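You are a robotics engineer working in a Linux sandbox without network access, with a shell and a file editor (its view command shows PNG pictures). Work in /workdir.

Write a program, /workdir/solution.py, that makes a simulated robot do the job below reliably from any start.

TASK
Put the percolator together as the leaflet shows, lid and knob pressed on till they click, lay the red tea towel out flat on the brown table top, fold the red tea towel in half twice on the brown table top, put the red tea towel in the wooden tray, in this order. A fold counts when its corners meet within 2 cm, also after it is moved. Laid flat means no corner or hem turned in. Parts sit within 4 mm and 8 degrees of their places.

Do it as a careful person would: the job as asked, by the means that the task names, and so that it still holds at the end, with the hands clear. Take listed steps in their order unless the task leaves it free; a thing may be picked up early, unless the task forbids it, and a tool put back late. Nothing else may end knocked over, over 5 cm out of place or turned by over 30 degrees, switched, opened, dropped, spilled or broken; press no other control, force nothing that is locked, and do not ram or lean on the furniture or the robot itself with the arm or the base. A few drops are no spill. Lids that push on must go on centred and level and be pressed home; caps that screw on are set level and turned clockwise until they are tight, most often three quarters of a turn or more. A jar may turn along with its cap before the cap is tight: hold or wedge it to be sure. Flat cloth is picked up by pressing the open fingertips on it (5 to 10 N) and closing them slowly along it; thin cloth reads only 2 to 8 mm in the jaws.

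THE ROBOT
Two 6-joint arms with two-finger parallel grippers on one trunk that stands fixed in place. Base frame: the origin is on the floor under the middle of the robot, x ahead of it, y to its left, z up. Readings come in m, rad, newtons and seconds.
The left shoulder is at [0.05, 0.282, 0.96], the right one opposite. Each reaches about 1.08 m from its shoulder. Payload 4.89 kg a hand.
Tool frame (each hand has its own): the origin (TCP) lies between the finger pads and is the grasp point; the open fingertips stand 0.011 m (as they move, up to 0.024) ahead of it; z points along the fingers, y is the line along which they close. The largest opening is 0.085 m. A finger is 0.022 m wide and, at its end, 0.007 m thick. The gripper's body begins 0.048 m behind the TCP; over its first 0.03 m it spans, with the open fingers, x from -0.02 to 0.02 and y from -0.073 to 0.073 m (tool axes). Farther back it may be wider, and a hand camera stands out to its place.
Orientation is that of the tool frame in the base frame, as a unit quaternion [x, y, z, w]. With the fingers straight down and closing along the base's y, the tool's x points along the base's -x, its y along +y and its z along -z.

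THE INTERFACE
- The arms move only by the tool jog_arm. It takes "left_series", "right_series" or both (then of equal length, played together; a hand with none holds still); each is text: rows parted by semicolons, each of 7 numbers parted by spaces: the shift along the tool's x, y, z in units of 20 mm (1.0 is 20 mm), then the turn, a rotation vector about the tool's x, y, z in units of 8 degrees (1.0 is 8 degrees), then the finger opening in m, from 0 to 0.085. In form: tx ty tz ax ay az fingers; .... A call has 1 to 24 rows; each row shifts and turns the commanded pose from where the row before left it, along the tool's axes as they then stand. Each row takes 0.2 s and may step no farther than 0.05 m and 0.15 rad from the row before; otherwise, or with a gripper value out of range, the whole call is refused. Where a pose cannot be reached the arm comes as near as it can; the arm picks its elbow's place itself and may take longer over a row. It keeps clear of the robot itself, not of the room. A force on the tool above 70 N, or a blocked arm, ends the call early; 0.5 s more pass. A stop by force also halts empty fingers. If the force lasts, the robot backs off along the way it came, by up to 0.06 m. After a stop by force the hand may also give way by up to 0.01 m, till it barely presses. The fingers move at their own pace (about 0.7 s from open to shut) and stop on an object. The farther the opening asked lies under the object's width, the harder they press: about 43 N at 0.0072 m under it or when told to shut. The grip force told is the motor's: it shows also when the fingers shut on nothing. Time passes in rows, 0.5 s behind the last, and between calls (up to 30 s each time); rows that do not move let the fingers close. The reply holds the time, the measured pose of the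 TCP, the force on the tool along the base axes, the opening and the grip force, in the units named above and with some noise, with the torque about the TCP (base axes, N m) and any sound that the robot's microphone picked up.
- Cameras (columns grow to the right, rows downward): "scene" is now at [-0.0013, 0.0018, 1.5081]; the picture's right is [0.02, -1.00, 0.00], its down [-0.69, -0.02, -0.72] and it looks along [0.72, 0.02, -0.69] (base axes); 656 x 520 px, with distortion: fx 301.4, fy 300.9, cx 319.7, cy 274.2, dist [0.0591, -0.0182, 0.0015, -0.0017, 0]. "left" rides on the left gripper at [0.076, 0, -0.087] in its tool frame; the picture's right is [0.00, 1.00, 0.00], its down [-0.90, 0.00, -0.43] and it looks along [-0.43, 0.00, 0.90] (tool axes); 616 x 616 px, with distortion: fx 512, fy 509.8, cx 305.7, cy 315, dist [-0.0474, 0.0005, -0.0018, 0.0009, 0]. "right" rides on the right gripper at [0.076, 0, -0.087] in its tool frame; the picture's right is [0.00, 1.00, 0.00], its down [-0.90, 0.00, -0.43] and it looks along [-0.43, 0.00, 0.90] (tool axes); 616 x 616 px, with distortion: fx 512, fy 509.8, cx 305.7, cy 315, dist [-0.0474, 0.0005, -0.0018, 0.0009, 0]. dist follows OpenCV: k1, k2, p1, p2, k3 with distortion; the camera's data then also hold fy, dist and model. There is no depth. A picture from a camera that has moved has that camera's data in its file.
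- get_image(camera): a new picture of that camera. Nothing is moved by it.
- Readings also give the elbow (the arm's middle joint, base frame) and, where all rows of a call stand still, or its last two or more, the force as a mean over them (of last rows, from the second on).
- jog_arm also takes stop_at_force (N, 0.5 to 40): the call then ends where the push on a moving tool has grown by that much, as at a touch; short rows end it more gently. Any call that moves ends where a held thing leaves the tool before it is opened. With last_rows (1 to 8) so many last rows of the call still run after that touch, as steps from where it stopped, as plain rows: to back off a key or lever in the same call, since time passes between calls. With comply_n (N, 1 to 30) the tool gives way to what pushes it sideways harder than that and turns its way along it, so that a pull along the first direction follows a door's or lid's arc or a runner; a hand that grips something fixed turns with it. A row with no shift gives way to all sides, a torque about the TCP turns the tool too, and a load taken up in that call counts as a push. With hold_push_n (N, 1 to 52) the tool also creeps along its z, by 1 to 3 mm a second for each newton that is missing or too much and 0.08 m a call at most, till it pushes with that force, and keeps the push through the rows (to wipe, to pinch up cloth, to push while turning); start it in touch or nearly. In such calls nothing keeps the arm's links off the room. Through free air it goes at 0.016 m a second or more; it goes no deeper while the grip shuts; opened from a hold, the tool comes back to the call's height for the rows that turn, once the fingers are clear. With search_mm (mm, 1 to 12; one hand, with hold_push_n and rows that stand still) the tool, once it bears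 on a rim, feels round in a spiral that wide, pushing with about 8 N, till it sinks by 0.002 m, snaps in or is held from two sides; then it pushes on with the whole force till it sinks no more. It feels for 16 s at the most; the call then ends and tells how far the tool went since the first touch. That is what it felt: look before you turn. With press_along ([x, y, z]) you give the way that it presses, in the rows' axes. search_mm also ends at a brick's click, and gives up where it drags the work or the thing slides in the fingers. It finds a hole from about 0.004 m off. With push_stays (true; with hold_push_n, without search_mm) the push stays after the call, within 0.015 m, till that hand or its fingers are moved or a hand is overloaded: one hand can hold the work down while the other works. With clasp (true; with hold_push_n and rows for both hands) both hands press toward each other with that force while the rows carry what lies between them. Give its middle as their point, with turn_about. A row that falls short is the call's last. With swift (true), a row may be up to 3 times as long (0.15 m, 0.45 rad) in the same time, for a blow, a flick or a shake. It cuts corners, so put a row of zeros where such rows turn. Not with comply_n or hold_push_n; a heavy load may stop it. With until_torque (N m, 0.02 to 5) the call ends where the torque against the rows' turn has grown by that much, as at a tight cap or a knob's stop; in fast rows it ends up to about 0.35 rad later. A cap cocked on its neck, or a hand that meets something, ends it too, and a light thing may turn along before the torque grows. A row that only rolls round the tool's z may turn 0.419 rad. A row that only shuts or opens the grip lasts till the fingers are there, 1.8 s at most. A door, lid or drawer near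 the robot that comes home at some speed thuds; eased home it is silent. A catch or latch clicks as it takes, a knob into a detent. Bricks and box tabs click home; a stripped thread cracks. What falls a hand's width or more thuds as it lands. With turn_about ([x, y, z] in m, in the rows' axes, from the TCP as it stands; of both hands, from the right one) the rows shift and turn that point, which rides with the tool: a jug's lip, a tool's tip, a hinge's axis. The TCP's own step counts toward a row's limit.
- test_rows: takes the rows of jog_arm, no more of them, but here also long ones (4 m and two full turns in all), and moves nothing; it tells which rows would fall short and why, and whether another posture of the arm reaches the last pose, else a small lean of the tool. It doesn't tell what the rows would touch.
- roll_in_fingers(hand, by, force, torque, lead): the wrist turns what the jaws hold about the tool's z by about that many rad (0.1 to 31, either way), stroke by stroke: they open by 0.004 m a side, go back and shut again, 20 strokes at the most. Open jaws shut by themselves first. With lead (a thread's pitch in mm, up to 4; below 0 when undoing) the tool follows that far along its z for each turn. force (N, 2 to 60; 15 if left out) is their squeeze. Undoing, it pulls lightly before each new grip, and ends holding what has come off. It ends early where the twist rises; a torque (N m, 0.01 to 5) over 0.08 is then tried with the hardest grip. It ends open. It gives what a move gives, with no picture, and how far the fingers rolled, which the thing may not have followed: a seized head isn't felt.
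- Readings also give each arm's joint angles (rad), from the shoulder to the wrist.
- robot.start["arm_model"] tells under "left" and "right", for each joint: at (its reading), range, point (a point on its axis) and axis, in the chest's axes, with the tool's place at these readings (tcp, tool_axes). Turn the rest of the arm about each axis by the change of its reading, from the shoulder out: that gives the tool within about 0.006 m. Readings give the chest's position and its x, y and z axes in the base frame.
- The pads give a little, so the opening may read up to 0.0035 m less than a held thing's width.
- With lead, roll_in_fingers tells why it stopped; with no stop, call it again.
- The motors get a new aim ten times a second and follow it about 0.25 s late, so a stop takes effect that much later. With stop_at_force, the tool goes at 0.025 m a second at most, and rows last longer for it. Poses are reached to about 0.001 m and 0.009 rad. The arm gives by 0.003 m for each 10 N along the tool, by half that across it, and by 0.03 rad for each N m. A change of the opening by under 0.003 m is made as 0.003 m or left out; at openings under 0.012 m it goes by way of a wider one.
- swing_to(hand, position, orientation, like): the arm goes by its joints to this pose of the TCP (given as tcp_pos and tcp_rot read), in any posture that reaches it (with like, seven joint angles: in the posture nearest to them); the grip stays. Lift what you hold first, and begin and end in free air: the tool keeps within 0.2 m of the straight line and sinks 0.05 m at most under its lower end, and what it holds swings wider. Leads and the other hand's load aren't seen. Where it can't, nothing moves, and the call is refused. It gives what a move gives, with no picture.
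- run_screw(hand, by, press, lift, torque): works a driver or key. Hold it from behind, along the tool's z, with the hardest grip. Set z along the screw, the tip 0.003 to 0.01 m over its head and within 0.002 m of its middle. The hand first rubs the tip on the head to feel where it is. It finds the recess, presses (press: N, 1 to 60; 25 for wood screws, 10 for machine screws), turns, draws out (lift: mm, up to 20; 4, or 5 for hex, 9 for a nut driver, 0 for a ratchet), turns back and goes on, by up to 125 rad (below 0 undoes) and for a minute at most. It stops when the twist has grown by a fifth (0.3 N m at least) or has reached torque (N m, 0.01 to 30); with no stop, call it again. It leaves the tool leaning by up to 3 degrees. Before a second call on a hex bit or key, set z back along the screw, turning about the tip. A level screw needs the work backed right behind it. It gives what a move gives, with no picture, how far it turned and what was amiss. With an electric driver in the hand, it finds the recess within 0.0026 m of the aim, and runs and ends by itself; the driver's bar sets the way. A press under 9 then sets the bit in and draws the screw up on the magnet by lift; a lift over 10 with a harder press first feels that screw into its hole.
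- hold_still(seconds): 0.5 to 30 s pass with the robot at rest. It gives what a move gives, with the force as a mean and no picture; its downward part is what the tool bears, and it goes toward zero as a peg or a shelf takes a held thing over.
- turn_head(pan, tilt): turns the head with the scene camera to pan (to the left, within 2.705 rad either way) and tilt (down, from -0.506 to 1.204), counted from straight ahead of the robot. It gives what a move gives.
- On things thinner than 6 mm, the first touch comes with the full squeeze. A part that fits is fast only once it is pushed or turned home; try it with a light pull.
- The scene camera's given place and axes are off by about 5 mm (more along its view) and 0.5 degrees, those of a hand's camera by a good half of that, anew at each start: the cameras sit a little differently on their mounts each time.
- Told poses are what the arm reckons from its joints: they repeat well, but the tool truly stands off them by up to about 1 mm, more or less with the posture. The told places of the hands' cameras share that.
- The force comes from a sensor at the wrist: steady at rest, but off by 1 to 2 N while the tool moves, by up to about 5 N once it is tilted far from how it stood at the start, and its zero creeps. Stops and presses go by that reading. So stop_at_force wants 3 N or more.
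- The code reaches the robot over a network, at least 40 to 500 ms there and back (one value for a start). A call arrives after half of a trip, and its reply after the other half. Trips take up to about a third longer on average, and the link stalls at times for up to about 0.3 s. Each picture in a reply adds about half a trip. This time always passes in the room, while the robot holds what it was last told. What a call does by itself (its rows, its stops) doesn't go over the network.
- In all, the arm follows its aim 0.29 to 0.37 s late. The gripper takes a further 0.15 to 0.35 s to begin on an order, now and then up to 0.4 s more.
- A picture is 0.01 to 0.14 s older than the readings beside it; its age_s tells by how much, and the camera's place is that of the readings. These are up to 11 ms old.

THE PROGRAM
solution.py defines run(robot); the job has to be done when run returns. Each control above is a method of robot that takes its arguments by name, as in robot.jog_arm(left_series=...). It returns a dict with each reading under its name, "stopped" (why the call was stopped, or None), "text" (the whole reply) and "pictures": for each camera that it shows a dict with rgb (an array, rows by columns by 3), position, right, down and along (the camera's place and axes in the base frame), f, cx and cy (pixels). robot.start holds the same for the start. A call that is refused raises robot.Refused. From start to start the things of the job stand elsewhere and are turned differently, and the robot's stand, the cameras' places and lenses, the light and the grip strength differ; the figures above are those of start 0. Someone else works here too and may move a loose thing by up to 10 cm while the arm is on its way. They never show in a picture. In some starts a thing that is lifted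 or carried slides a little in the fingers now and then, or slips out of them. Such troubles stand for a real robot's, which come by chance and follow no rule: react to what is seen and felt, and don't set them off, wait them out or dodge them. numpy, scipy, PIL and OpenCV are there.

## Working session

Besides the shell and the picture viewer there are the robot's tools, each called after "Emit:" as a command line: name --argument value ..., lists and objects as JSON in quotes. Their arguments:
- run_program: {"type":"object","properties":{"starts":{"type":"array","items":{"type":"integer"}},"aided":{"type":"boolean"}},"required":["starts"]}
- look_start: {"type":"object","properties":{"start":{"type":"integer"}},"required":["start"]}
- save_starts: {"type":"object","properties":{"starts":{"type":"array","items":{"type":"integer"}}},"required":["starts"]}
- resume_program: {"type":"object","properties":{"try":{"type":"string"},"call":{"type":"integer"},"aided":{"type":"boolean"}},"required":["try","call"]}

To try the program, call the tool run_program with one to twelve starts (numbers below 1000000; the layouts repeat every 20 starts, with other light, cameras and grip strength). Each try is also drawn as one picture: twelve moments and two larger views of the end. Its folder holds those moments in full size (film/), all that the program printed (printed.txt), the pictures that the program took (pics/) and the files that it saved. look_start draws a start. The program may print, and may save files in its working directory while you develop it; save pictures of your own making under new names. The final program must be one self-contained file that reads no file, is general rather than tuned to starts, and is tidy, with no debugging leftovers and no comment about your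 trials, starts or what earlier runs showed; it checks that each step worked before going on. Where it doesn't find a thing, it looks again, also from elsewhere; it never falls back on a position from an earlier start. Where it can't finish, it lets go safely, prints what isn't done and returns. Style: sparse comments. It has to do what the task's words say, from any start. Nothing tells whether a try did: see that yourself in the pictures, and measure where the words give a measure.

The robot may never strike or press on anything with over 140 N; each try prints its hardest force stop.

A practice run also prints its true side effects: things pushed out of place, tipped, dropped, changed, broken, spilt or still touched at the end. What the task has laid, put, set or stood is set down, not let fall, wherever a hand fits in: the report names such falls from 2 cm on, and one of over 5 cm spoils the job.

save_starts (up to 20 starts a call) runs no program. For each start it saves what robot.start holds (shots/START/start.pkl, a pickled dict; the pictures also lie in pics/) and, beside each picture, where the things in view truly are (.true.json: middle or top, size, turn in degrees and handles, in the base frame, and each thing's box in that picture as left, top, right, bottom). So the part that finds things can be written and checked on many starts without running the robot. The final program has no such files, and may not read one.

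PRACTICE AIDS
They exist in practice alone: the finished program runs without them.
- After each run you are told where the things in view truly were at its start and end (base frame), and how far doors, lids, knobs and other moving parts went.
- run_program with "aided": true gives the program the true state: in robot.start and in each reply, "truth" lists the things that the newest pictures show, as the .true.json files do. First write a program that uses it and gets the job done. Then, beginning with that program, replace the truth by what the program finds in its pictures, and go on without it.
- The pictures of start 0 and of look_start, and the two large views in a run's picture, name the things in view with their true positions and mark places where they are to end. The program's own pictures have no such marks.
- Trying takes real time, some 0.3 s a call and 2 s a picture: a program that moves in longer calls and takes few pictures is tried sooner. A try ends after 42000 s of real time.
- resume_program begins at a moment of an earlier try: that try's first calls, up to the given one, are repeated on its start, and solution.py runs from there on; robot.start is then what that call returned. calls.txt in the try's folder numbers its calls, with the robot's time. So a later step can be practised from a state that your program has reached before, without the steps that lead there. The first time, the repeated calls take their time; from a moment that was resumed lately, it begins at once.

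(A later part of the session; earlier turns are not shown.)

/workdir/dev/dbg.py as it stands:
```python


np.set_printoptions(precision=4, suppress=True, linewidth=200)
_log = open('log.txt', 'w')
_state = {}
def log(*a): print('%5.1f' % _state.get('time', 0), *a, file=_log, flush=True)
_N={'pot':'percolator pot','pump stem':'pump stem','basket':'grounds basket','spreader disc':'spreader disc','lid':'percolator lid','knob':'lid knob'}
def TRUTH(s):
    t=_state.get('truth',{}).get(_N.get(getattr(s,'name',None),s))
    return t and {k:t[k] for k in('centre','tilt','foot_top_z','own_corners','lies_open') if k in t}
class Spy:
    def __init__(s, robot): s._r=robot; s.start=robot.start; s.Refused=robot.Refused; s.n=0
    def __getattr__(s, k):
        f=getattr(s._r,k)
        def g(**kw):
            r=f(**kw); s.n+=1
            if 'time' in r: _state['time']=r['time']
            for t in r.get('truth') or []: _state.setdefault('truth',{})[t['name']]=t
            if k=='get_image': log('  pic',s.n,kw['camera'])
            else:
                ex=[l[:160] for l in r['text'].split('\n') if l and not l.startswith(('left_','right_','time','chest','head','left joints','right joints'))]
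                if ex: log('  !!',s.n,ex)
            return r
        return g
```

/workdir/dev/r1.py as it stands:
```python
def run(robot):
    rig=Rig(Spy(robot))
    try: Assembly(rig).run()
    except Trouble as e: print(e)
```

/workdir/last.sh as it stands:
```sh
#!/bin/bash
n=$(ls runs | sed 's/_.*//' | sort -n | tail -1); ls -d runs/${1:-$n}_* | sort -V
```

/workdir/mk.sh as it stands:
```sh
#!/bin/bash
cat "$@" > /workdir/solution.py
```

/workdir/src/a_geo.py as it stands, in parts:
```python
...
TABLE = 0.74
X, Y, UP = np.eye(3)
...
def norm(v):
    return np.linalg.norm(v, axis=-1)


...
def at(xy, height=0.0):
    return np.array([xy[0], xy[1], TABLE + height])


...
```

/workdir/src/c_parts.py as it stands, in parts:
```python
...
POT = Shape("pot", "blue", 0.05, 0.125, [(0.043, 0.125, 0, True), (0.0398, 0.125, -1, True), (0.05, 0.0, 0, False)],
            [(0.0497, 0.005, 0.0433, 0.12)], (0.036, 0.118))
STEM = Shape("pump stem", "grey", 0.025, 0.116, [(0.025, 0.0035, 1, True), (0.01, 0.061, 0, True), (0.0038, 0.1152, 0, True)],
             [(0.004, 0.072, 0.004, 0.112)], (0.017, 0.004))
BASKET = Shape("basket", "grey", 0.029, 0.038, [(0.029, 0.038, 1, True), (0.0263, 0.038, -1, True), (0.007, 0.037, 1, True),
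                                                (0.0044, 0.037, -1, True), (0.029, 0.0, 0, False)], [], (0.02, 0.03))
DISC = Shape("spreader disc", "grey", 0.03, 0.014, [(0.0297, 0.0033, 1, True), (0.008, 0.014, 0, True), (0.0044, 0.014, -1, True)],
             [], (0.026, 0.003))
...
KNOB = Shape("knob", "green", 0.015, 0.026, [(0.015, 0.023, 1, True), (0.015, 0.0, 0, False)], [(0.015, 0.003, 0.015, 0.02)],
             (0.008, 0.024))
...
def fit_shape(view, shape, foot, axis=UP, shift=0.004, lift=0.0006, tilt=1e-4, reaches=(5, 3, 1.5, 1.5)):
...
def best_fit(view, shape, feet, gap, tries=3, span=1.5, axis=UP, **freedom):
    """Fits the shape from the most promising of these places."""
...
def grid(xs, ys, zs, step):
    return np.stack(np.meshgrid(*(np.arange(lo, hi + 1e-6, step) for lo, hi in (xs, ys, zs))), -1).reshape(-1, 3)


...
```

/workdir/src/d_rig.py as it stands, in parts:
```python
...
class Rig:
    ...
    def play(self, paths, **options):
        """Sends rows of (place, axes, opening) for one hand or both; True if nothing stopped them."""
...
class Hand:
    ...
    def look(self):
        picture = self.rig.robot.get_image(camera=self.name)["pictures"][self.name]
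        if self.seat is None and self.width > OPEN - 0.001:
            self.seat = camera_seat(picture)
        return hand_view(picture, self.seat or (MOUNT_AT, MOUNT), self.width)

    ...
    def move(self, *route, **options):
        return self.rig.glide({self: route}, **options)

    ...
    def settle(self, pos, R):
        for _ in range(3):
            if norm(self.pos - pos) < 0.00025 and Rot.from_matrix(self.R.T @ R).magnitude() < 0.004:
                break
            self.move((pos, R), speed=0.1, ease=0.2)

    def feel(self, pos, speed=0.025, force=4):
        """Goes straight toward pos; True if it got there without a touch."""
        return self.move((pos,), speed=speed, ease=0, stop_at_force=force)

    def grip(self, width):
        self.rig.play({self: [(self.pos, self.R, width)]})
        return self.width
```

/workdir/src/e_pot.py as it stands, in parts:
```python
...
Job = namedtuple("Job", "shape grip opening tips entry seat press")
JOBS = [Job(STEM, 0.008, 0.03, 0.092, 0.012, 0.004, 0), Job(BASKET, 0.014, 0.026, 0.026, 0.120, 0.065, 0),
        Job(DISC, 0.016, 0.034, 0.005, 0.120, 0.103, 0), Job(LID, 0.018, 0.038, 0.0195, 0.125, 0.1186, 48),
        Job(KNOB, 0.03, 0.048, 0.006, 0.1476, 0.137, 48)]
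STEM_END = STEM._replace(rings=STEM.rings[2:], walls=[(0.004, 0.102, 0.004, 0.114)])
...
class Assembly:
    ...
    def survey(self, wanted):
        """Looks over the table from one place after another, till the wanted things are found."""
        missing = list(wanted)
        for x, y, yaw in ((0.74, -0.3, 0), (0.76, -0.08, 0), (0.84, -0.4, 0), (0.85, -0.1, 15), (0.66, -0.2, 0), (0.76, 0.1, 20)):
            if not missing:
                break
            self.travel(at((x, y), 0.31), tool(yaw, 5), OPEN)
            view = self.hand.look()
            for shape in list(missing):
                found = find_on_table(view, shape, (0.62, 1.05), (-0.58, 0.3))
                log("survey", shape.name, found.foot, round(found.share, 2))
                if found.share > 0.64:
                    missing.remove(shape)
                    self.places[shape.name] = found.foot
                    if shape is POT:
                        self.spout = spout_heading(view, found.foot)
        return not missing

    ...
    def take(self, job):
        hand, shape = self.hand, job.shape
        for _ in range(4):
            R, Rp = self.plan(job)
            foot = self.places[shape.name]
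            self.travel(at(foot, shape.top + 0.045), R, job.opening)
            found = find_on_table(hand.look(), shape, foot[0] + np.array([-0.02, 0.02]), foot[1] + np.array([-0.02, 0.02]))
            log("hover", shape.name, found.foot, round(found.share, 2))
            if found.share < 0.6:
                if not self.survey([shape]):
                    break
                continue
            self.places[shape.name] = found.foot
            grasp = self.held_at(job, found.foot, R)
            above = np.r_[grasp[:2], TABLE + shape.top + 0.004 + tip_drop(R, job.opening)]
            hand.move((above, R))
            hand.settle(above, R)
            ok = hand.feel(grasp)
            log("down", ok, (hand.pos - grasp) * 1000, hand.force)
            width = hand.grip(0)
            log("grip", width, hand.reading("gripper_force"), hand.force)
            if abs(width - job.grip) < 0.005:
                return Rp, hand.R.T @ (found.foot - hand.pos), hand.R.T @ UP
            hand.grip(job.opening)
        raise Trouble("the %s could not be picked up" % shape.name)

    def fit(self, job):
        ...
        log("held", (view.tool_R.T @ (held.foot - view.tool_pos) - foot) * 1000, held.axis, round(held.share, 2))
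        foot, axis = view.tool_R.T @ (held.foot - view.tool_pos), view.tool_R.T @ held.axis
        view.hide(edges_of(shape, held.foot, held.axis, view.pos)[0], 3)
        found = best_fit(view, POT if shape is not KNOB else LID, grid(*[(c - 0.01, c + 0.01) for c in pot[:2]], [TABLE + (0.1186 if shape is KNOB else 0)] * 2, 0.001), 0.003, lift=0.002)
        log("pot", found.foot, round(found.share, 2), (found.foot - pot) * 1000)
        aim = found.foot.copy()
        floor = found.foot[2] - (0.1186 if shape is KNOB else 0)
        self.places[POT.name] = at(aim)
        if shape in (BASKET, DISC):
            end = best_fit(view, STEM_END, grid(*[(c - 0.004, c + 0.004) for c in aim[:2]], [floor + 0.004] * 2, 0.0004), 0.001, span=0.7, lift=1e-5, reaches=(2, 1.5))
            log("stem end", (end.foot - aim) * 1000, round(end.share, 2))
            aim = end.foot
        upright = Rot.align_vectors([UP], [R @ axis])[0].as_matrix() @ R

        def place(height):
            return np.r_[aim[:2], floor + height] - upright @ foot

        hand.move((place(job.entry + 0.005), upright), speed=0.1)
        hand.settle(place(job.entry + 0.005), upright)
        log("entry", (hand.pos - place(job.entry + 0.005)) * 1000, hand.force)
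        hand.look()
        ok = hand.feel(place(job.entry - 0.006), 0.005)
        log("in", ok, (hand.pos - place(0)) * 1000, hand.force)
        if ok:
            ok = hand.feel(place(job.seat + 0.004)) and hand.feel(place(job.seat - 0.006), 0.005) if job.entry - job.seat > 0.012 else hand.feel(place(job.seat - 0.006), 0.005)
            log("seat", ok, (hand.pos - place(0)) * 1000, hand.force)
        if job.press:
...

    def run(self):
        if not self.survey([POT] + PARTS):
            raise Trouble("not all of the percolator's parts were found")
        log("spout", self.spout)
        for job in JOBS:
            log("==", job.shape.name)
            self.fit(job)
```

View /workdir/v/a.png

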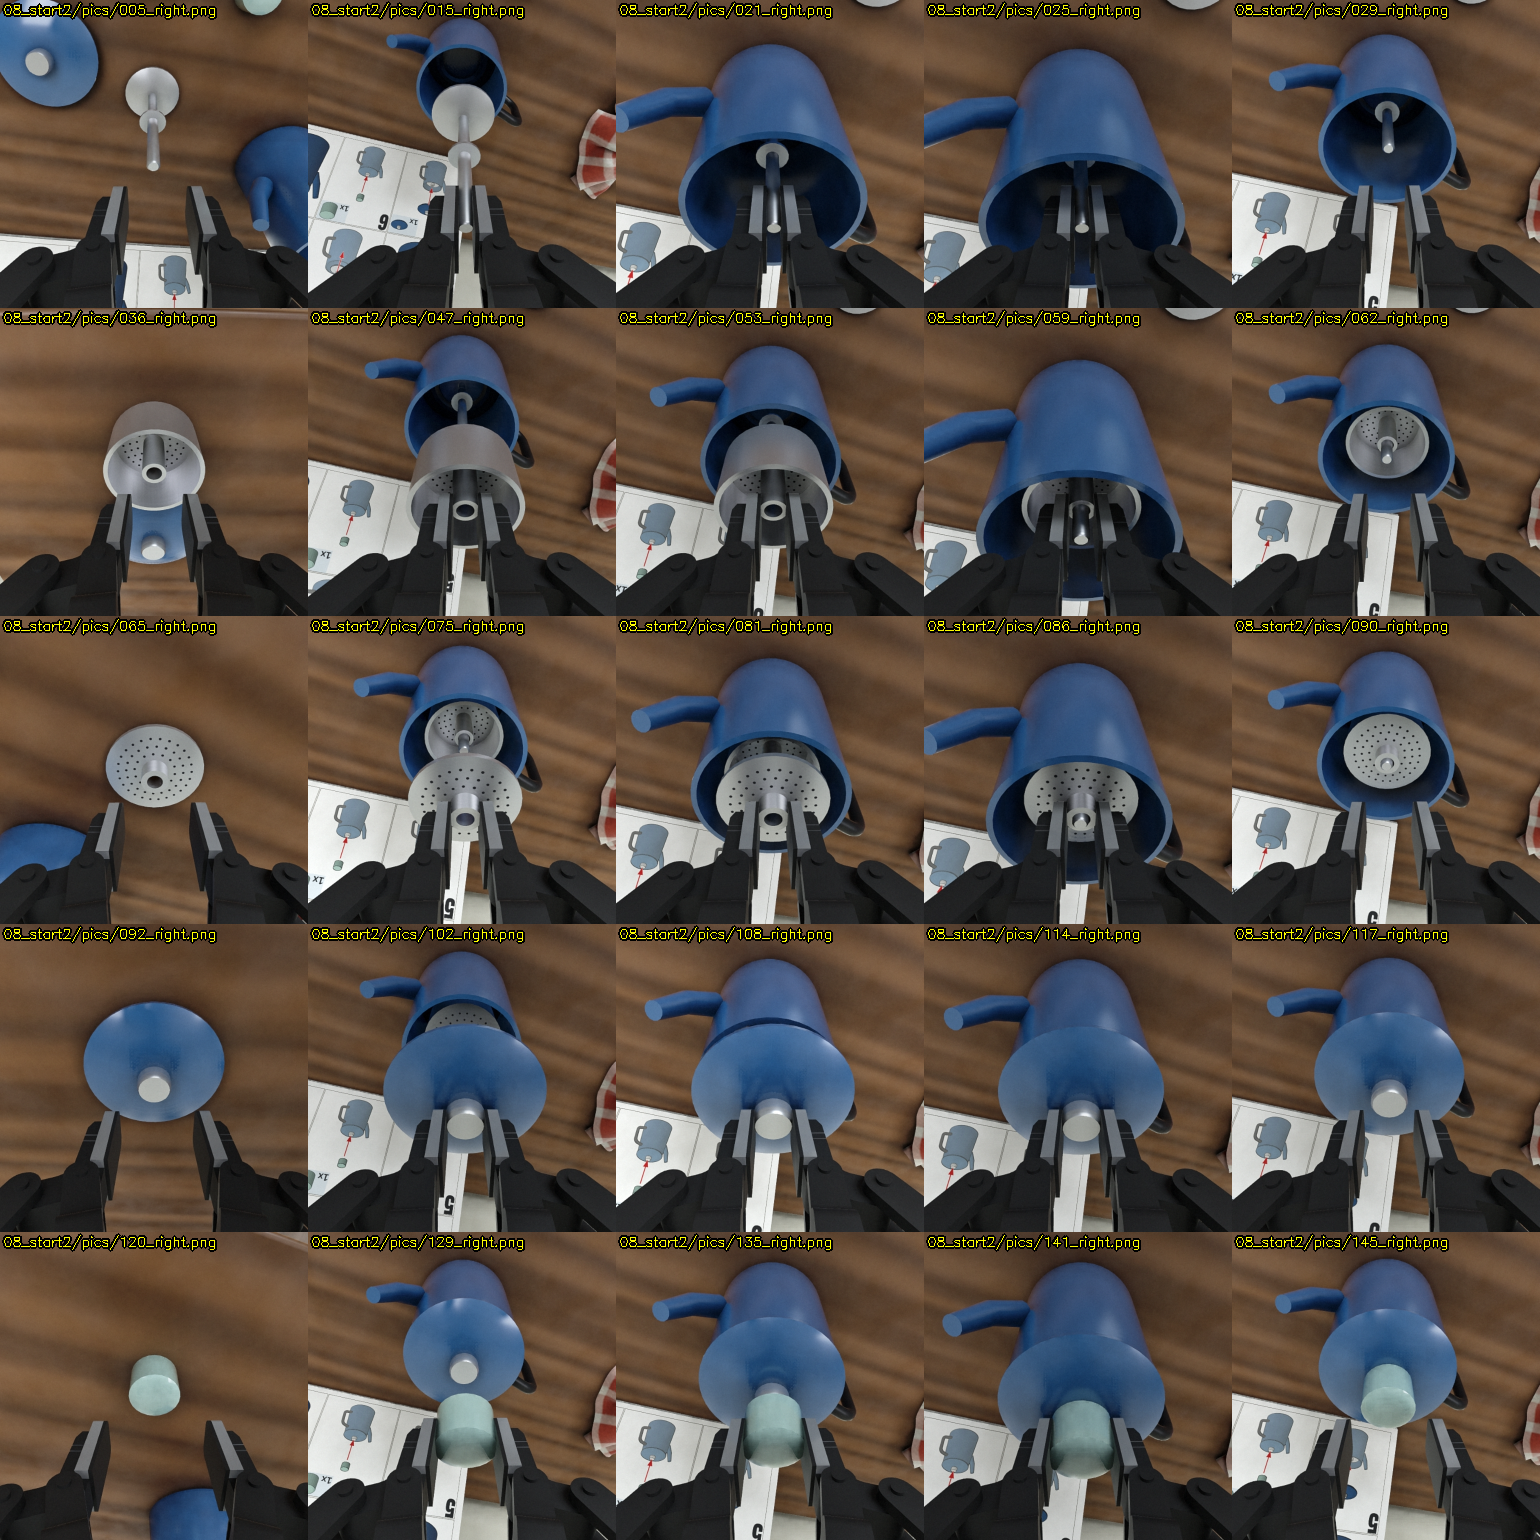

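```bash
cd /workdir
python - <<'E'
s=open('src/d_rig.py').read()
s=s.replace('''        for _ in range(3):
            if norm(self.pos - pos) < 0.00025 and Rot.from_matrix(self.R.T @ R).magnitude() < 0.004:
                break
            self.move((pos, R), speed=0.1, ease=0.2)
''','''        self.move((pos, R), speed=0.12)
        if norm(self.pos - pos) > 0.0012:
            self.move((pos, R), speed=0.12, ease=0.2)
''')
open('src/d_rig.py','w').write(s)
s=open('src/e_pot.py').read()
s=s.replace("Job(BASKET, 0.014, 0.026, 0.026,","Job(BASKET, 0.014, 0.026, 0.0292,").replace("Job(KNOB, 0.03, 0.048, 0.006,","Job(KNOB, 0.03, 0.048, 0.010,")
s=s.replace("            hand.move((above, R))\n","")
s=s.replace("        hand.move((place(job.entry + 0.005), upright), speed=0.1)\n","")
a=s.index("        if shape in (BASKET, DISC):"); b=s.index("        upright =")
s=s[:a]+'''        if shape in (BASKET, DISC):
            aim = aim + self.off
'''+s[b:]
a=s.index("        hand.look()\n        ok = hand.feel(place(job.entry"); b=s.index("    def run(self)")
s=s[:a]+'''        ok = hand.feel(place(max(job.entry - 0.006, job.seat - 0.004)), 0.01)
        log("in", ok, (hand.pos - place(0)) * 1000, hand.force)
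        if ok and job.entry - job.seat > 0.003:
            ok = hand.feel(place(job.seat - 0.004), 0.02)
            log("seat", ok, (hand.pos - place(0)) * 1000, hand.force)
        if job.press:
            for push in (20, 35, 50):
                self.rig.play({hand: [(hand.pos, hand.R, 0)] * 5}, hold_push_n=push, press_along=list(-hand.R[2]))
                log("press", push, (hand.pos - place(0)) * 1000, hand.force, hand.width)
                if "snap" in self.rig.reply["text"]:
                    break
        if shape is KNOB:
            p0 = hand.pos
            hand.move((p0 + UP * 0.022,), speed=0.02)
            log("lift", (hand.pos - p0) * 1000, hand.force)
            hand.move((np.r_[0.85, -0.4, p0[2] + 0.007],), speed=0.1)
            log("park", (hand.pos - p0) * 1000, hand.force)
            hand.feel(hand.pos - UP * 0.02, 0.01, 6)
            log("parked", (hand.pos - p0) * 1000, hand.force)
            aim = aim + hand.pos - p0
        hand.grip(job.grip + 0.008)
        hand.move((np.r_[hand.pos[:2], TABLE + max(0.125, job.seat + shape.top) + 0.06],))
        view = hand.look()
        pot = fit_shape(view, POT, at(aim), lift=0.002)
        got = best_fit(view, shape, grid(*[(c - 0.005, c + 0.005) for c in aim[:2]], [floor + job.seat] * 2, 0.0007), 0.002, lift=0.001)
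        log("after", pot.foot, round(pot.share, 2), (got.foot - pot.foot) * 1000, round(got.share, 2))
        if shape in (STEM, BASKET):
            self.off = (got.foot - pot.foot) * [1, 1, 0]
        log("truth", TRUTH(shape))

'''+s[b:]
open('src/e_pot.py','w').write(s)
E
./mk.sh src/[a-e]_*.py dev/dbg.py dev/r1.py
```

```text
(no output)
```

Emit:
run_program --starts '[21,23,25,26,27,28,30,31,33,34,35,36]' --aided true

```text
start 21: the program ran to its end; ended at 122 s after 77 calls; force stops 0; side effects: none; picture: runs/009_start21/film.png
truly, at the start (base frame, m): percolator pot middle [0.89, -0.154, 0.802], turned 15.0 degrees; pump stem middle [0.679, -0.368, 0.798], turned 80.0 degrees; grounds basket middle [0.731, -0.15, 0.759], turned -109.0 degrees; spreader disc middle [0.725, -0.057, 0.747], turned 97.0 degrees; percolator lid middle [0.926, -0.351, 0.754], turned 108.0 degrees; lid knob middle [0.683, -0.253, 0.753], turned 30.0 degrees; red tea towel middle [0.915, 0.123, 0.758], its own corners [[0.814, 0.126, 0.741], [0.916, 0.17, 0.741], [1.091, 0.172, 0.741], [0.908, 0.026, 0.741]], 29% lying open; brown table top top [0.91, 0.1, 0.74], turned -90.0 degrees; wooden tray inside top [0.926, 0.482, 0.744], turned -87.0 degrees
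truly, at the end (base frame, m): percolator pot middle [0.849, -0.4, 0.802], turned 16.0 degrees; spreader disc middle [0.848, -0.401, 0.85], turned 87.0 degrees; percolator lid middle [0.847, -0.4, 0.873], turned 122.0 degrees; lid knob middle [0.847, -0.4, 0.89], turned 35.0 degrees; red tea towel middle [0.915, 0.123, 0.758], its own corners [[0.814, 0.126, 0.741], [0.916, 0.17, 0.741], [1.091, 0.172, 0.741], [0.908, 0.026, 0.741]], 29% lying open; brown table top top [0.91, 0.1, 0.74], turned -90.0 degrees; wooden tray inside top [0.926, 0.482, 0.744], turned -87.0 degrees; leaflet middle [1.115, -0.3, 0.873], turned -89.0 degrees

start 23: the program ran to its end; ended at 124 s after 80 calls; force stops 0; side effects: none; picture: runs/009_start23/film.png
truly, at the start (base frame, m): percolator pot middle [0.928, -0.189, 0.802], turned -78.0 degrees; pump stem middle [0.8, -0.069, 0.798], turned -72.0 degrees; grounds basket middle [0.894, -0.329, 0.759], turned -173.0 degrees; spreader disc middle [0.698, -0.061, 0.747], turned -41.0 degrees; percolator lid middle [0.686, -0.38, 0.754], turned -41.0 degrees; lid knob middle [0.809, -0.163, 0.753], turned -136.0 degrees; red tea towel middle [0.848, 0.129, 0.758], its own corners [[0.765, 0.14, 0.741], [0.853, 0.179, 0.741], [0.994, 0.188, 0.741], [0.893, 0.044, 0.741]], 29% lying open; wooden tray inside top [0.886, 0.357, 0.744], turned -92.0 degrees
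truly, at the end (base frame, m): percolator pot middle [0.85, -0.403, 0.802], turned -78.0 degrees; pump stem middle [0.85, -0.4, 0.802], turned -88.0 degrees; spreader disc middle [0.851, -0.401, 0.85], turned -53.0 degrees; percolator lid middle [0.85, -0.4, 0.873], turned -29.0 degrees; lid knob middle [0.85, -0.4, 0.89], turned -140.0 degrees; red tea towel middle [0.848, 0.129, 0.758], its own corners [[0.765, 0.14, 0.741], [0.853, 0.179, 0.741], [0.994, 0.188, 0.741], [0.893, 0.044, 0.741]], 29% lying open; wooden tray inside top [0.886, 0.357, 0.744], turned -92.0 degrees; leaflet middle [1.115, -0.338, 0.873], turned -88.0 degrees

start 25: the program ran to its end; ended at 132 s after 73 calls; force stops 0; side effects: none; picture: runs/009_start25/film.png
truly, at the start (base frame, m): percolator pot middle [0.889, -0.167, 0.802], turned 92.0 degrees; pump stem middle [0.784, -0.289, 0.798], turned 32.0 degrees; grounds basket middle [0.84, -0.382, 0.759], turned 159.0 degrees; spreader disc middle [0.778, -0.124, 0.747], turned -76.0 degrees; percolator lid middle [0.657, -0.331, 0.754], turned -34.0 degrees; lid knob middle [0.963, -0.406, 0.753], turned -41.0 degrees; red tea towel middle [0.813, 0.149, 0.758], its own corners [[0.742, 0.189, 0.741], [0.839, 0.172, 0.741], [0.982, 0.119, 0.741], [0.779, 0.081, 0.741]], 25% lying open; wooden tray inside top [0.859, 0.425, 0.744], turned -59.0 degrees
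truly, at the end (base frame, m): percolator pot middle [0.849, -0.398, 0.802], turned 92.0 degrees; percolator lid middle [0.849, -0.401, 0.873], turned -26.0 degrees; lid knob middle [0.849, -0.401, 0.89], turned -26.0 degrees; red tea towel middle [0.813, 0.149, 0.758], its own corners [[0.742, 0.189, 0.741], [0.839, 0.172, 0.741], [0.982, 0.119, 0.741], [0.779, 0.081, 0.741]], 25% lying open; wooden tray inside top [0.859, 0.425, 0.744], turned -59.0 degrees; leaflet middle [1.114, -0.34, 0.873], turned -90.0 degrees

start 26: the program ran to its end; ended at 131 s after 84 calls; force stops 0; side effects: none; picture: runs/009_start26/film.png
truly, at the start (base frame, m): percolator pot middle [0.79, -0.192, 0.802], turned 5.0 degrees; pump stem middle [0.778, -0.055, 0.798], turned -148.0 degrees; grounds basket middle [0.897, -0.382, 0.759], turned 63.0 degrees; spreader disc middle [0.669, -0.301, 0.747], turned -172.0 degrees; percolator lid middle [0.733, -0.409, 0.754], turned -102.0 degrees; lid knob middle [0.655, 0.018, 0.753], turned -44.0 degrees; red tea towel middle [0.869, 0.138, 0.758], its own corners [[0.775, 0.124, 0.745], [0.861, 0.192, 0.749], [1.008, 0.216, 0.741], [0.884, 0.088, 0.748]], 27% lying open; brown table top top [0.91, 0.1, 0.74], turned -90.0 degrees; wooden tray inside top [0.938, 0.494, 0.744], turned -115.0 degrees
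truly, at the end (base frame, m): percolator pot middle [0.851, -0.399, 0.802], turned 6.0 degrees; pump stem middle [0.847, -0.4, 0.802], turned -157.0 degrees; percolator lid middle [0.848, -0.399, 0.873], turned -77.0 degrees; lid knob middle [0.848, -0.399, 0.89], turned -61.0 degrees; red tea towel middle [0.869, 0.138, 0.758], its own corners [[0.775, 0.124, 0.745], [0.861, 0.192, 0.749], [1.008, 0.216, 0.741], [0.884, 0.088, 0.748]], 27% lying open; brown table top top [0.91, 0.1, 0.74], turned -90.0 degrees; wooden tray inside top [0.938, 0.494, 0.744], turned -115.0 degrees; leaflet middle [1.09, -0.289, 0.873], turned -95.0 degrees

start 27: the program ran to its end; ended at 132 s after 76 calls; force stops 0; side effects: none; picture: runs/009_start27/film.png
truly, at the start (base frame, m): percolator pot middle [0.893, -0.164, 0.802], turned 98.0 degrees; pump stem middle [0.794, -0.404, 0.798], turned -3.0 degrees; grounds basket middle [0.752, -0.066, 0.759], turned 169.0 degrees; spreader disc middle [0.877, -0.39, 0.747], turned 159.0 degrees; percolator lid middle [0.752, -0.27, 0.754], turned 13.0 degrees; lid knob middle [0.764, -0.153, 0.753], turned 72.0 degrees; red tea towel middle [0.856, 0.155, 0.757], its own corners [[0.768, 0.169, 0.741], [0.867, 0.187, 0.742], [1.019, 0.205, 0.741], [0.848, 0.041, 0.741]], 29% lying open; brown table top top [0.91, 0.1, 0.74], turned -90.0 degrees; wooden tray inside top [0.851, 0.428, 0.744], turned -120.0 degrees; wooden tray middle [0.851, 0.428, 0.755], turned -120.0 degrees
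truly, at the end (base frame, m): percolator pot middle [0.85, -0.399, 0.802], turned 98.0 degrees; percolator lid middle [0.85, -0.402, 0.873], turned 17.0 degrees; lid knob middle [0.85, -0.402, 0.89], turned 67.0 degrees; red tea towel middle [0.856, 0.155, 0.757], its own corners [[0.768, 0.169, 0.741], [0.867, 0.187, 0.742], [1.019, 0.205, 0.741], [0.848, 0.041, 0.741]], 29% lying open; brown table top top [0.91, 0.1, 0.74], turned -90.0 degrees; wooden tray inside top [0.851, 0.428, 0.744], turned -120.0 degrees; leaflet middle [1.071, -0.324, 0.873], turned -90.0 degrees; wooden tray middle [0.851, 0.428, 0.755], turned -120.0 degrees

start 28: the program ran to its end; ended at 119 s after 74 calls; force stops 0; side effects: none; picture: runs/009_start28/film.png
truly, at the start (base frame, m): percolator pot middle [0.866, -0.246, 0.802], turned -1.0 degrees; pump stem middle [0.714, -0.256, 0.798], turned -77.0 degrees; grounds basket middle [0.877, -0.37, 0.759], turned -123.0 degrees; spreader disc middle [0.79, -0.059, 0.747], turned 1.0 degrees; percolator lid middle [0.699, -0.406, 0.754], turned 78.0 degrees; lid knob middle [0.887, -0.125, 0.753], turned -153.0 degrees; red tea towel middle [0.833, 0.127, 0.758], its own corners [[0.733, 0.104, 0.741], [0.827, 0.166, 0.742], [0.99, 0.211, 0.741], [0.86, 0.016, 0.741]], 31% lying open; wooden tray inside top [0.937, 0.469, 0.744], turned -72.0 degrees
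truly, at the end (base frame, m): percolator pot middle [0.852, -0.402, 0.802], turned -1.0 degrees; percolator lid middle [0.849, -0.402, 0.873], turned 90.0 degrees; lid knob middle [0.849, -0.402, 0.89], turned -99.0 degrees; red tea towel middle [0.833, 0.127, 0.758], its own corners [[0.733, 0.104, 0.741], [0.827, 0.166, 0.742], [0.99, 0.211, 0.741], [0.86, 0.016, 0.741]], 31% lying open; wooden tray inside top [0.937, 0.469, 0.744], turned -72.0 degrees; leaflet middle [1.096, -0.299, 0.873], turned -83.0 degrees

start 30: the program ran to its end; ended at 117 s after 73 calls; force stops 0; side effects: none; picture: runs/009_start30/film.png
truly, at the start (base frame, m): percolator pot middle [0.887, -0.207, 0.802], turned -3.0 degrees; pump stem middle [0.816, -0.076, 0.798], turned 41.0 degrees; grounds basket middle [0.921, -0.438, 0.759], turned 163.0 degrees; spreader disc middle [0.681, -0.078, 0.747], turned -161.0 degrees; percolator lid middle [0.679, -0.288, 0.754], turned -84.0 degrees; lid knob middle [0.66, -0.195, 0.753], turned -176.0 degrees; red tea towel middle [0.923, 0.129, 0.759], its own corners [[0.844, 0.139, 0.741], [0.94, 0.171, 0.741], [1.074, 0.174, 0.741], [0.934, -0.001, 0.741]], 27% lying open; brown table top top [0.91, 0.1, 0.74], turned -90.0 degrees; wooden tray inside top [0.936, 0.412, 0.744], turned -119.0 degrees
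truly, at the end (base frame, m): percolator pot middle [0.851, -0.4, 0.802], turned -3.0 degrees; pump stem middle [0.849, -0.399, 0.802], turned 30.0 degrees; spreader disc middle [0.849, -0.399, 0.85], turned -176.0 degrees; percolator lid middle [0.848, -0.4, 0.873], turned -81.0 degrees; lid knob middle [0.848, -0.4, 0.89], turned 178.0 degrees; red tea towel middle [0.923, 0.129, 0.759], its own corners [[0.844, 0.139, 0.741], [0.94, 0.171, 0.741], [1.074, 0.174, 0.741], [0.934, -0.001, 0.741]], 27% lying open; brown table top top [0.91, 0.1, 0.74], turned -90.0 degrees; wooden tray inside top [0.936, 0.412, 0.744], turned -119.0 degrees; leaflet middle [1.109, -0.309, 0.873], turned -90.0 degrees

start 31: the program ran to its end; ended at 120 s after 74 calls; force stops 0; side effects: none; picture: runs/009_start31/film.png
truly, at the start (base frame, m): percolator pot middle [0.921, -0.179, 0.802], turned -97.0 degrees; pump stem middle [0.909, -0.452, 0.798], turned 116.0 degrees; grounds basket middle [0.693, -0.081, 0.759], turned 110.0 degrees; spreader disc middle [0.773, -0.213, 0.747], turned 10.0 degrees; percolator lid middle [0.697, -0.339, 0.754], turned 51.0 degrees; lid knob middle [0.869, -0.349, 0.753], turned -65.0 degrees; red tea towel middle [0.848, 0.126, 0.759], its own corners [[0.757, 0.124, 0.742], [0.832, 0.183, 0.741], [0.994, 0.192, 0.741], [0.831, 0.051, 0.742]], 27% lying open; brown table top top [0.91, 0.1, 0.74], turned -90.0 degrees; wooden tray inside top [0.825, 0.487, 0.744], turned -70.0 degrees
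truly, at the end (base frame, m): percolator pot middle [0.85, -0.403, 0.802], turned -98.0 degrees; grounds basket middle [0.849, -0.401, 0.824], turned 96.0 degrees; percolator lid middle [0.85, -0.401, 0.873], turned 59.0 degrees; lid knob middle [0.85, -0.401, 0.89], turned -55.0 degrees; red tea towel middle [0.848, 0.126, 0.759], its own corners [[0.757, 0.124, 0.742], [0.832, 0.183, 0.741], [0.994, 0.192, 0.741], [0.831, 0.051, 0.742]], 27% lying open; brown table top top [0.91, 0.1, 0.74], turned -90.0 degrees; wooden tray inside top [0.825, 0.487, 0.744], turned -70.0 degrees; leaflet middle [1.112, -0.335, 0.873], turned -88.0 degrees

start 33: the program ran to its end; ended at 125 s after 75 calls; force stops 0; side effects: none; picture: runs/009_start33/film.png
truly, at the start (base frame, m): percolator pot middle [0.844, -0.103, 0.802], turned -6.0 degrees; pump stem middle [0.876, 0.006, 0.798], turned 115.0 degrees; grounds basket middle [0.672, -0.21, 0.759], turned -80.0 degrees; spreader disc middle [0.84, -0.289, 0.747], turned -16.0 degrees; percolator lid middle [0.677, -0.072, 0.754], turned 78.0 degrees; lid knob middle [0.695, -0.29, 0.753], turned -128.0 degrees; red tea towel middle [0.938, 0.18, 0.758], its own corners [[0.842, 0.189, 0.741], [0.946, 0.221, 0.741], [1.087, 0.255, 0.741], [0.928, 0.081, 0.741]], 31% lying open; brown table top top [0.91, 0.2, 0.74], turned -90.0 degrees; wooden tray inside top [0.823, 0.461, 0.744], turned -115.0 degrees
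truly, at the end (base frame, m): percolator pot middle [0.852, -0.4, 0.802], turned -6.0 degrees; pump stem middle [0.848, -0.4, 0.802], turned 109.0 degrees; percolator lid middle [0.849, -0.4, 0.873], turned 71.0 degrees; lid knob middle [0.849, -0.4, 0.89], turned -116.0 degrees; red tea towel middle [0.938, 0.18, 0.758], its own corners [[0.842, 0.189, 0.741], [0.946, 0.221, 0.741], [1.087, 0.255, 0.741], [0.928, 0.081, 0.741]], 31% lying open; brown table top top [0.91, 0.2, 0.74], turned -90.0 degrees; wooden tray inside top [0.823, 0.461, 0.744], turned -115.0 degrees; leaflet middle [1.112, -0.25, 0.873], turned -90.0 degrees

start 34: the program ran to its end; ended at 111 s after 73 calls; force stops 0; side effects: none; picture: runs/009_start34/film.png
truly, at the start (base frame, m): percolator pot middle [0.901, -0.19, 0.802], turned -12.0 degrees; pump stem middle [0.8, -0.059, 0.798], turned 68.0 degrees; grounds basket middle [0.863, -0.368, 0.759], turned 123.0 degrees; spreader disc middle [0.701, -0.041, 0.747], turned -87.0 degrees; percolator lid middle [0.709, -0.294, 0.754], turned -127.0 degrees; lid knob middle [0.875, -0.08, 0.753], turned -176.0 degrees; red tea towel middle [0.877, 0.115, 0.761], its own corners [[0.785, 0.114, 0.741], [0.883, 0.157, 0.745], [1.016, 0.194, 0.741], [0.861, 0.042, 0.741]], 25% lying open; brown table top top [0.91, 0.15, 0.74], turned -90.0 degrees; wooden tray inside top [0.841, 0.376, 0.744], turned -98.0 degrees; wooden tray middle [0.841, 0.376, 0.755], turned -98.0 degrees
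truly, at the end (base frame, m): percolator pot middle [0.854, -0.399, 0.802], turned -11.0 degrees; percolator lid middle [0.852, -0.398, 0.873], turned -122.0 degrees; lid knob middle [0.852, -0.398, 0.89], turned -122.0 degrees; red tea towel middle [0.877, 0.115, 0.761], its own corners [[0.785, 0.114, 0.741], [0.883, 0.157, 0.745], [1.016, 0.194, 0.741], [0.861, 0.042, 0.741]], 25% lying open; brown table top top [0.91, 0.15, 0.74], turned -90.0 degrees; wooden tray inside top [0.841, 0.376, 0.744], turned -98.0 degrees; leaflet middle [1.117, -0.298, 0.873], turned -91.0 degrees; wooden tray middle [0.841, 0.376, 0.755], turned -98.0 degrees

start 35: the program ran to its end; ended at 28 s after 12 calls; force stops 0; side effects: none; picture: runs/009_start35/film.png
truly, at the start (base frame, m): percolator pot middle [0.802, -0.204, 0.802], turned 174.0 degrees; pump stem middle [0.657, 0.053, 0.798], turned -151.0 degrees; grounds basket middle [0.888, -0.45, 0.759], turned -70.0 degrees; spreader disc middle [0.685, -0.053, 0.747], turned 28.0 degrees; percolator lid middle [0.725, -0.394, 0.754], turned 33.0 degrees; lid knob middle [0.671, -0.207, 0.753], turned -172.0 degrees; red tea towel middle [0.901, 0.158, 0.759], its own corners [[0.801, 0.152, 0.741], [0.894, 0.202, 0.741], [1.053, 0.233, 0.741], [0.909, 0.085, 0.741]], 28% lying open; brown table top top [0.91, 0.1, 0.74], turned -90.0 degrees; wooden tray inside top [0.802, 0.432, 0.744], turned -86.0 degrees
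truly, at the end (base frame, m): percolator pot middle [0.802, -0.204, 0.802], turned 174.0 degrees; pump stem middle [0.657, 0.053, 0.798], turned -151.0 degrees; spreader disc middle [0.685, -0.053, 0.747], turned 28.0 degrees; red tea towel middle [0.901, 0.158, 0.759], its own corners [[0.801, 0.152, 0.741], [0.894, 0.202, 0.741], [1.053, 0.233, 0.741], [0.909, 0.085, 0.741]], 28% lying open; brown table top top [0.91, 0.1, 0.74], turned -90.0 degrees; wooden tray inside top [0.802, 0.432, 0.744], turned -86.0 degrees
not all of the percolator's parts were found

start 36: the program ran to its end; ended at 130 s after 81 calls; force stops 0; side effects: none; picture: runs/009_start36/film.png
truly, at the start (base frame, m): percolator pot middle [0.821, -0.121, 0.802], turned -7.0 degrees; pump stem middle [0.646, -0.084, 0.798], turned -56.0 degrees; grounds basket middle [0.794, -0.273, 0.759], turned 162.0 degrees; spreader disc middle [0.901, -0.367, 0.747], turned 55.0 degrees; percolator lid middle [0.67, -0.258, 0.754], turned -27.0 degrees; lid knob middle [0.769, -0.405, 0.753], turned 76.0 degrees; red tea towel middle [0.88, 0.064, 0.756], its own corners [[0.806, 0.121, 0.741], [0.907, 0.094, 0.743], [1.058, 0.054, 0.741], [0.842, -0.041, 0.741]], 31% lying open; brown table top top [0.91, 0.1, 0.74], turned -90.0 degrees; wooden tray inside top [0.894, 0.363, 0.744], turned -64.0 degrees; wooden tray middle [0.894, 0.363, 0.755], turned -64.0 degrees
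truly, at the end (base frame, m): percolator pot middle [0.852, -0.401, 0.802], turned -7.0 degrees; percolator lid middle [0.85, -0.4, 0.873], turned -21.0 degrees; lid knob middle [0.85, -0.4, 0.89], turned 97.0 degrees; red tea towel middle [0.88, 0.064, 0.756], its own corners [[0.806, 0.121, 0.741], [0.907, 0.094, 0.743], [1.058, 0.054, 0.741], [0.842, -0.041, 0.741]], 31% lying open; brown table top top [0.91, 0.1, 0.74], turned -90.0 degrees; wooden tray inside top [0.894, 0.363, 0.744], turned -64.0 degrees; leaflet middle [1.063, -0.286, 0.873], turned -89.0 degrees; wooden tray middle [0.894, 0.363, 0.755], turned -64.0 degrees
```

```bash
cd /workdir; for d in $(./last.sh); do echo $d; grep -h "!!" $d/log.txt | grep -v "changed by as much" | cut -c1-150; grep -h "hover.*0.0$\|parked\|lift" $d/log.txt; done
```

```text
runs/009_start21
 86.3   !! 55 ['heard: snap']
111.2   !! 71 ['heard: snap']
113.5 lift [ 0.2 -0.1  0. ] [-0.3 -0.1  2.3]
119.2 parked [ -40.  -246.     0.4] [ 0.   0.5 -4.4]
runs/009_start23
 92.4   !! 60 ['heard: snap']
113.0   !! 74 ['heard: snap']
 29.8 hover basket [0. 0. 0.] 0.0
115.3 lift [ 1.4 -0.2  8.3] [ 0.2 -0.1 -6.5]
121.0 parked [ -76.5 -214.5    0.6] [-0.2  0.1 -4.7]
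runs/009_start25
 93.2   !! 52 ['heard: snap']
120.7   !! 67 ['heard: snap']
123.2 lift [ 0.3 -0.1  0.1] [-2.9  1.8 13.9]
128.6 parked [ -39.6 -230.7    0.2] [-0.5  0.6  1.5]
runs/009_start26
 98.0   !! 64 ['heard: snap']
120.0   !! 78 ['heard: snap']
 77.8 hover lid [0. 0. 0.] 0.0
122.3 lift [ 0.6 -0.9  9.9] [ 0.2 -0.1 -6.3]
127.9 parked [  61.8 -207.     0.4] [-0.1  0.2 -4.5]
runs/009_start27
 95.3   !! 55 ['heard: snap']
120.0   !! 70 ['heard: snap']
122.4 lift [ 0.1 -0.6  0. ] [-0.6  1.2 -2.5]
128.5 parked [ -42.2 -233.4    0.4] [-0.9 -0.4 -5.1]
runs/009_start28
 83.8   !! 53 ['heard: snap']
108.5   !! 68 ['heard: snap']
110.9 lift [0.3 1.1 0.8] [-0.1  0.2 -5.8]
116.0 parked [ -13.4 -156.8    0.3] [-0.3  0.9 -4.8]
runs/009_start30
 82.8   !! 52 ['heard: snap']
106.4   !! 67 ['heard: snap']
108.8 lift [1.  0.4 0.1] [ 0.8  0.1 -2. ]
114.0 parked [ -35.2 -194.1    0.3] [ 0.4  0.6 -3.7]
runs/009_start31
 87.3   !! 54 ['heard: snap']
108.6   !! 68 ['heard: snap']
110.9 lift [-0.2 -0.1  8.3] [-0.3 -1.1 -6.3]
116.7 parked [ -71.3 -223.1    0.3] [ 0.  -1.1 -4.5]
runs/009_start33
 87.4   !! 54 ['heard: snap']
112.4   !! 69 ['heard: snap']
114.8 lift [ 0.5 -0.1  0.1] [ 0.2 -0.1 -4.1]
121.3 parked [   8.5 -296.6    0.3] [-0.1 -0.1 -5.1]
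runs/009_start34
 79.2   !! 53 ['heard: snap']
100.8   !! 67 ['heard: snap']
103.1 lift [-0.2  0.7  0.1] [ 0.6 -0.2 -3.7]
108.6 parked [ -45.5 -209.     0.4] [-0.3 -0.6 -4.2]
runs/009_start35
runs/009_start36
 94.1   !! 60 ['heard: snap']
118.3   !! 75 ['heard: snap']
120.7 lift [0.5 0.  0.2] [-0.6 -0.2 -4.2]
127.0 parked [  32.3 -279.6    0.5] [-1.3  0.  -4. ]
```

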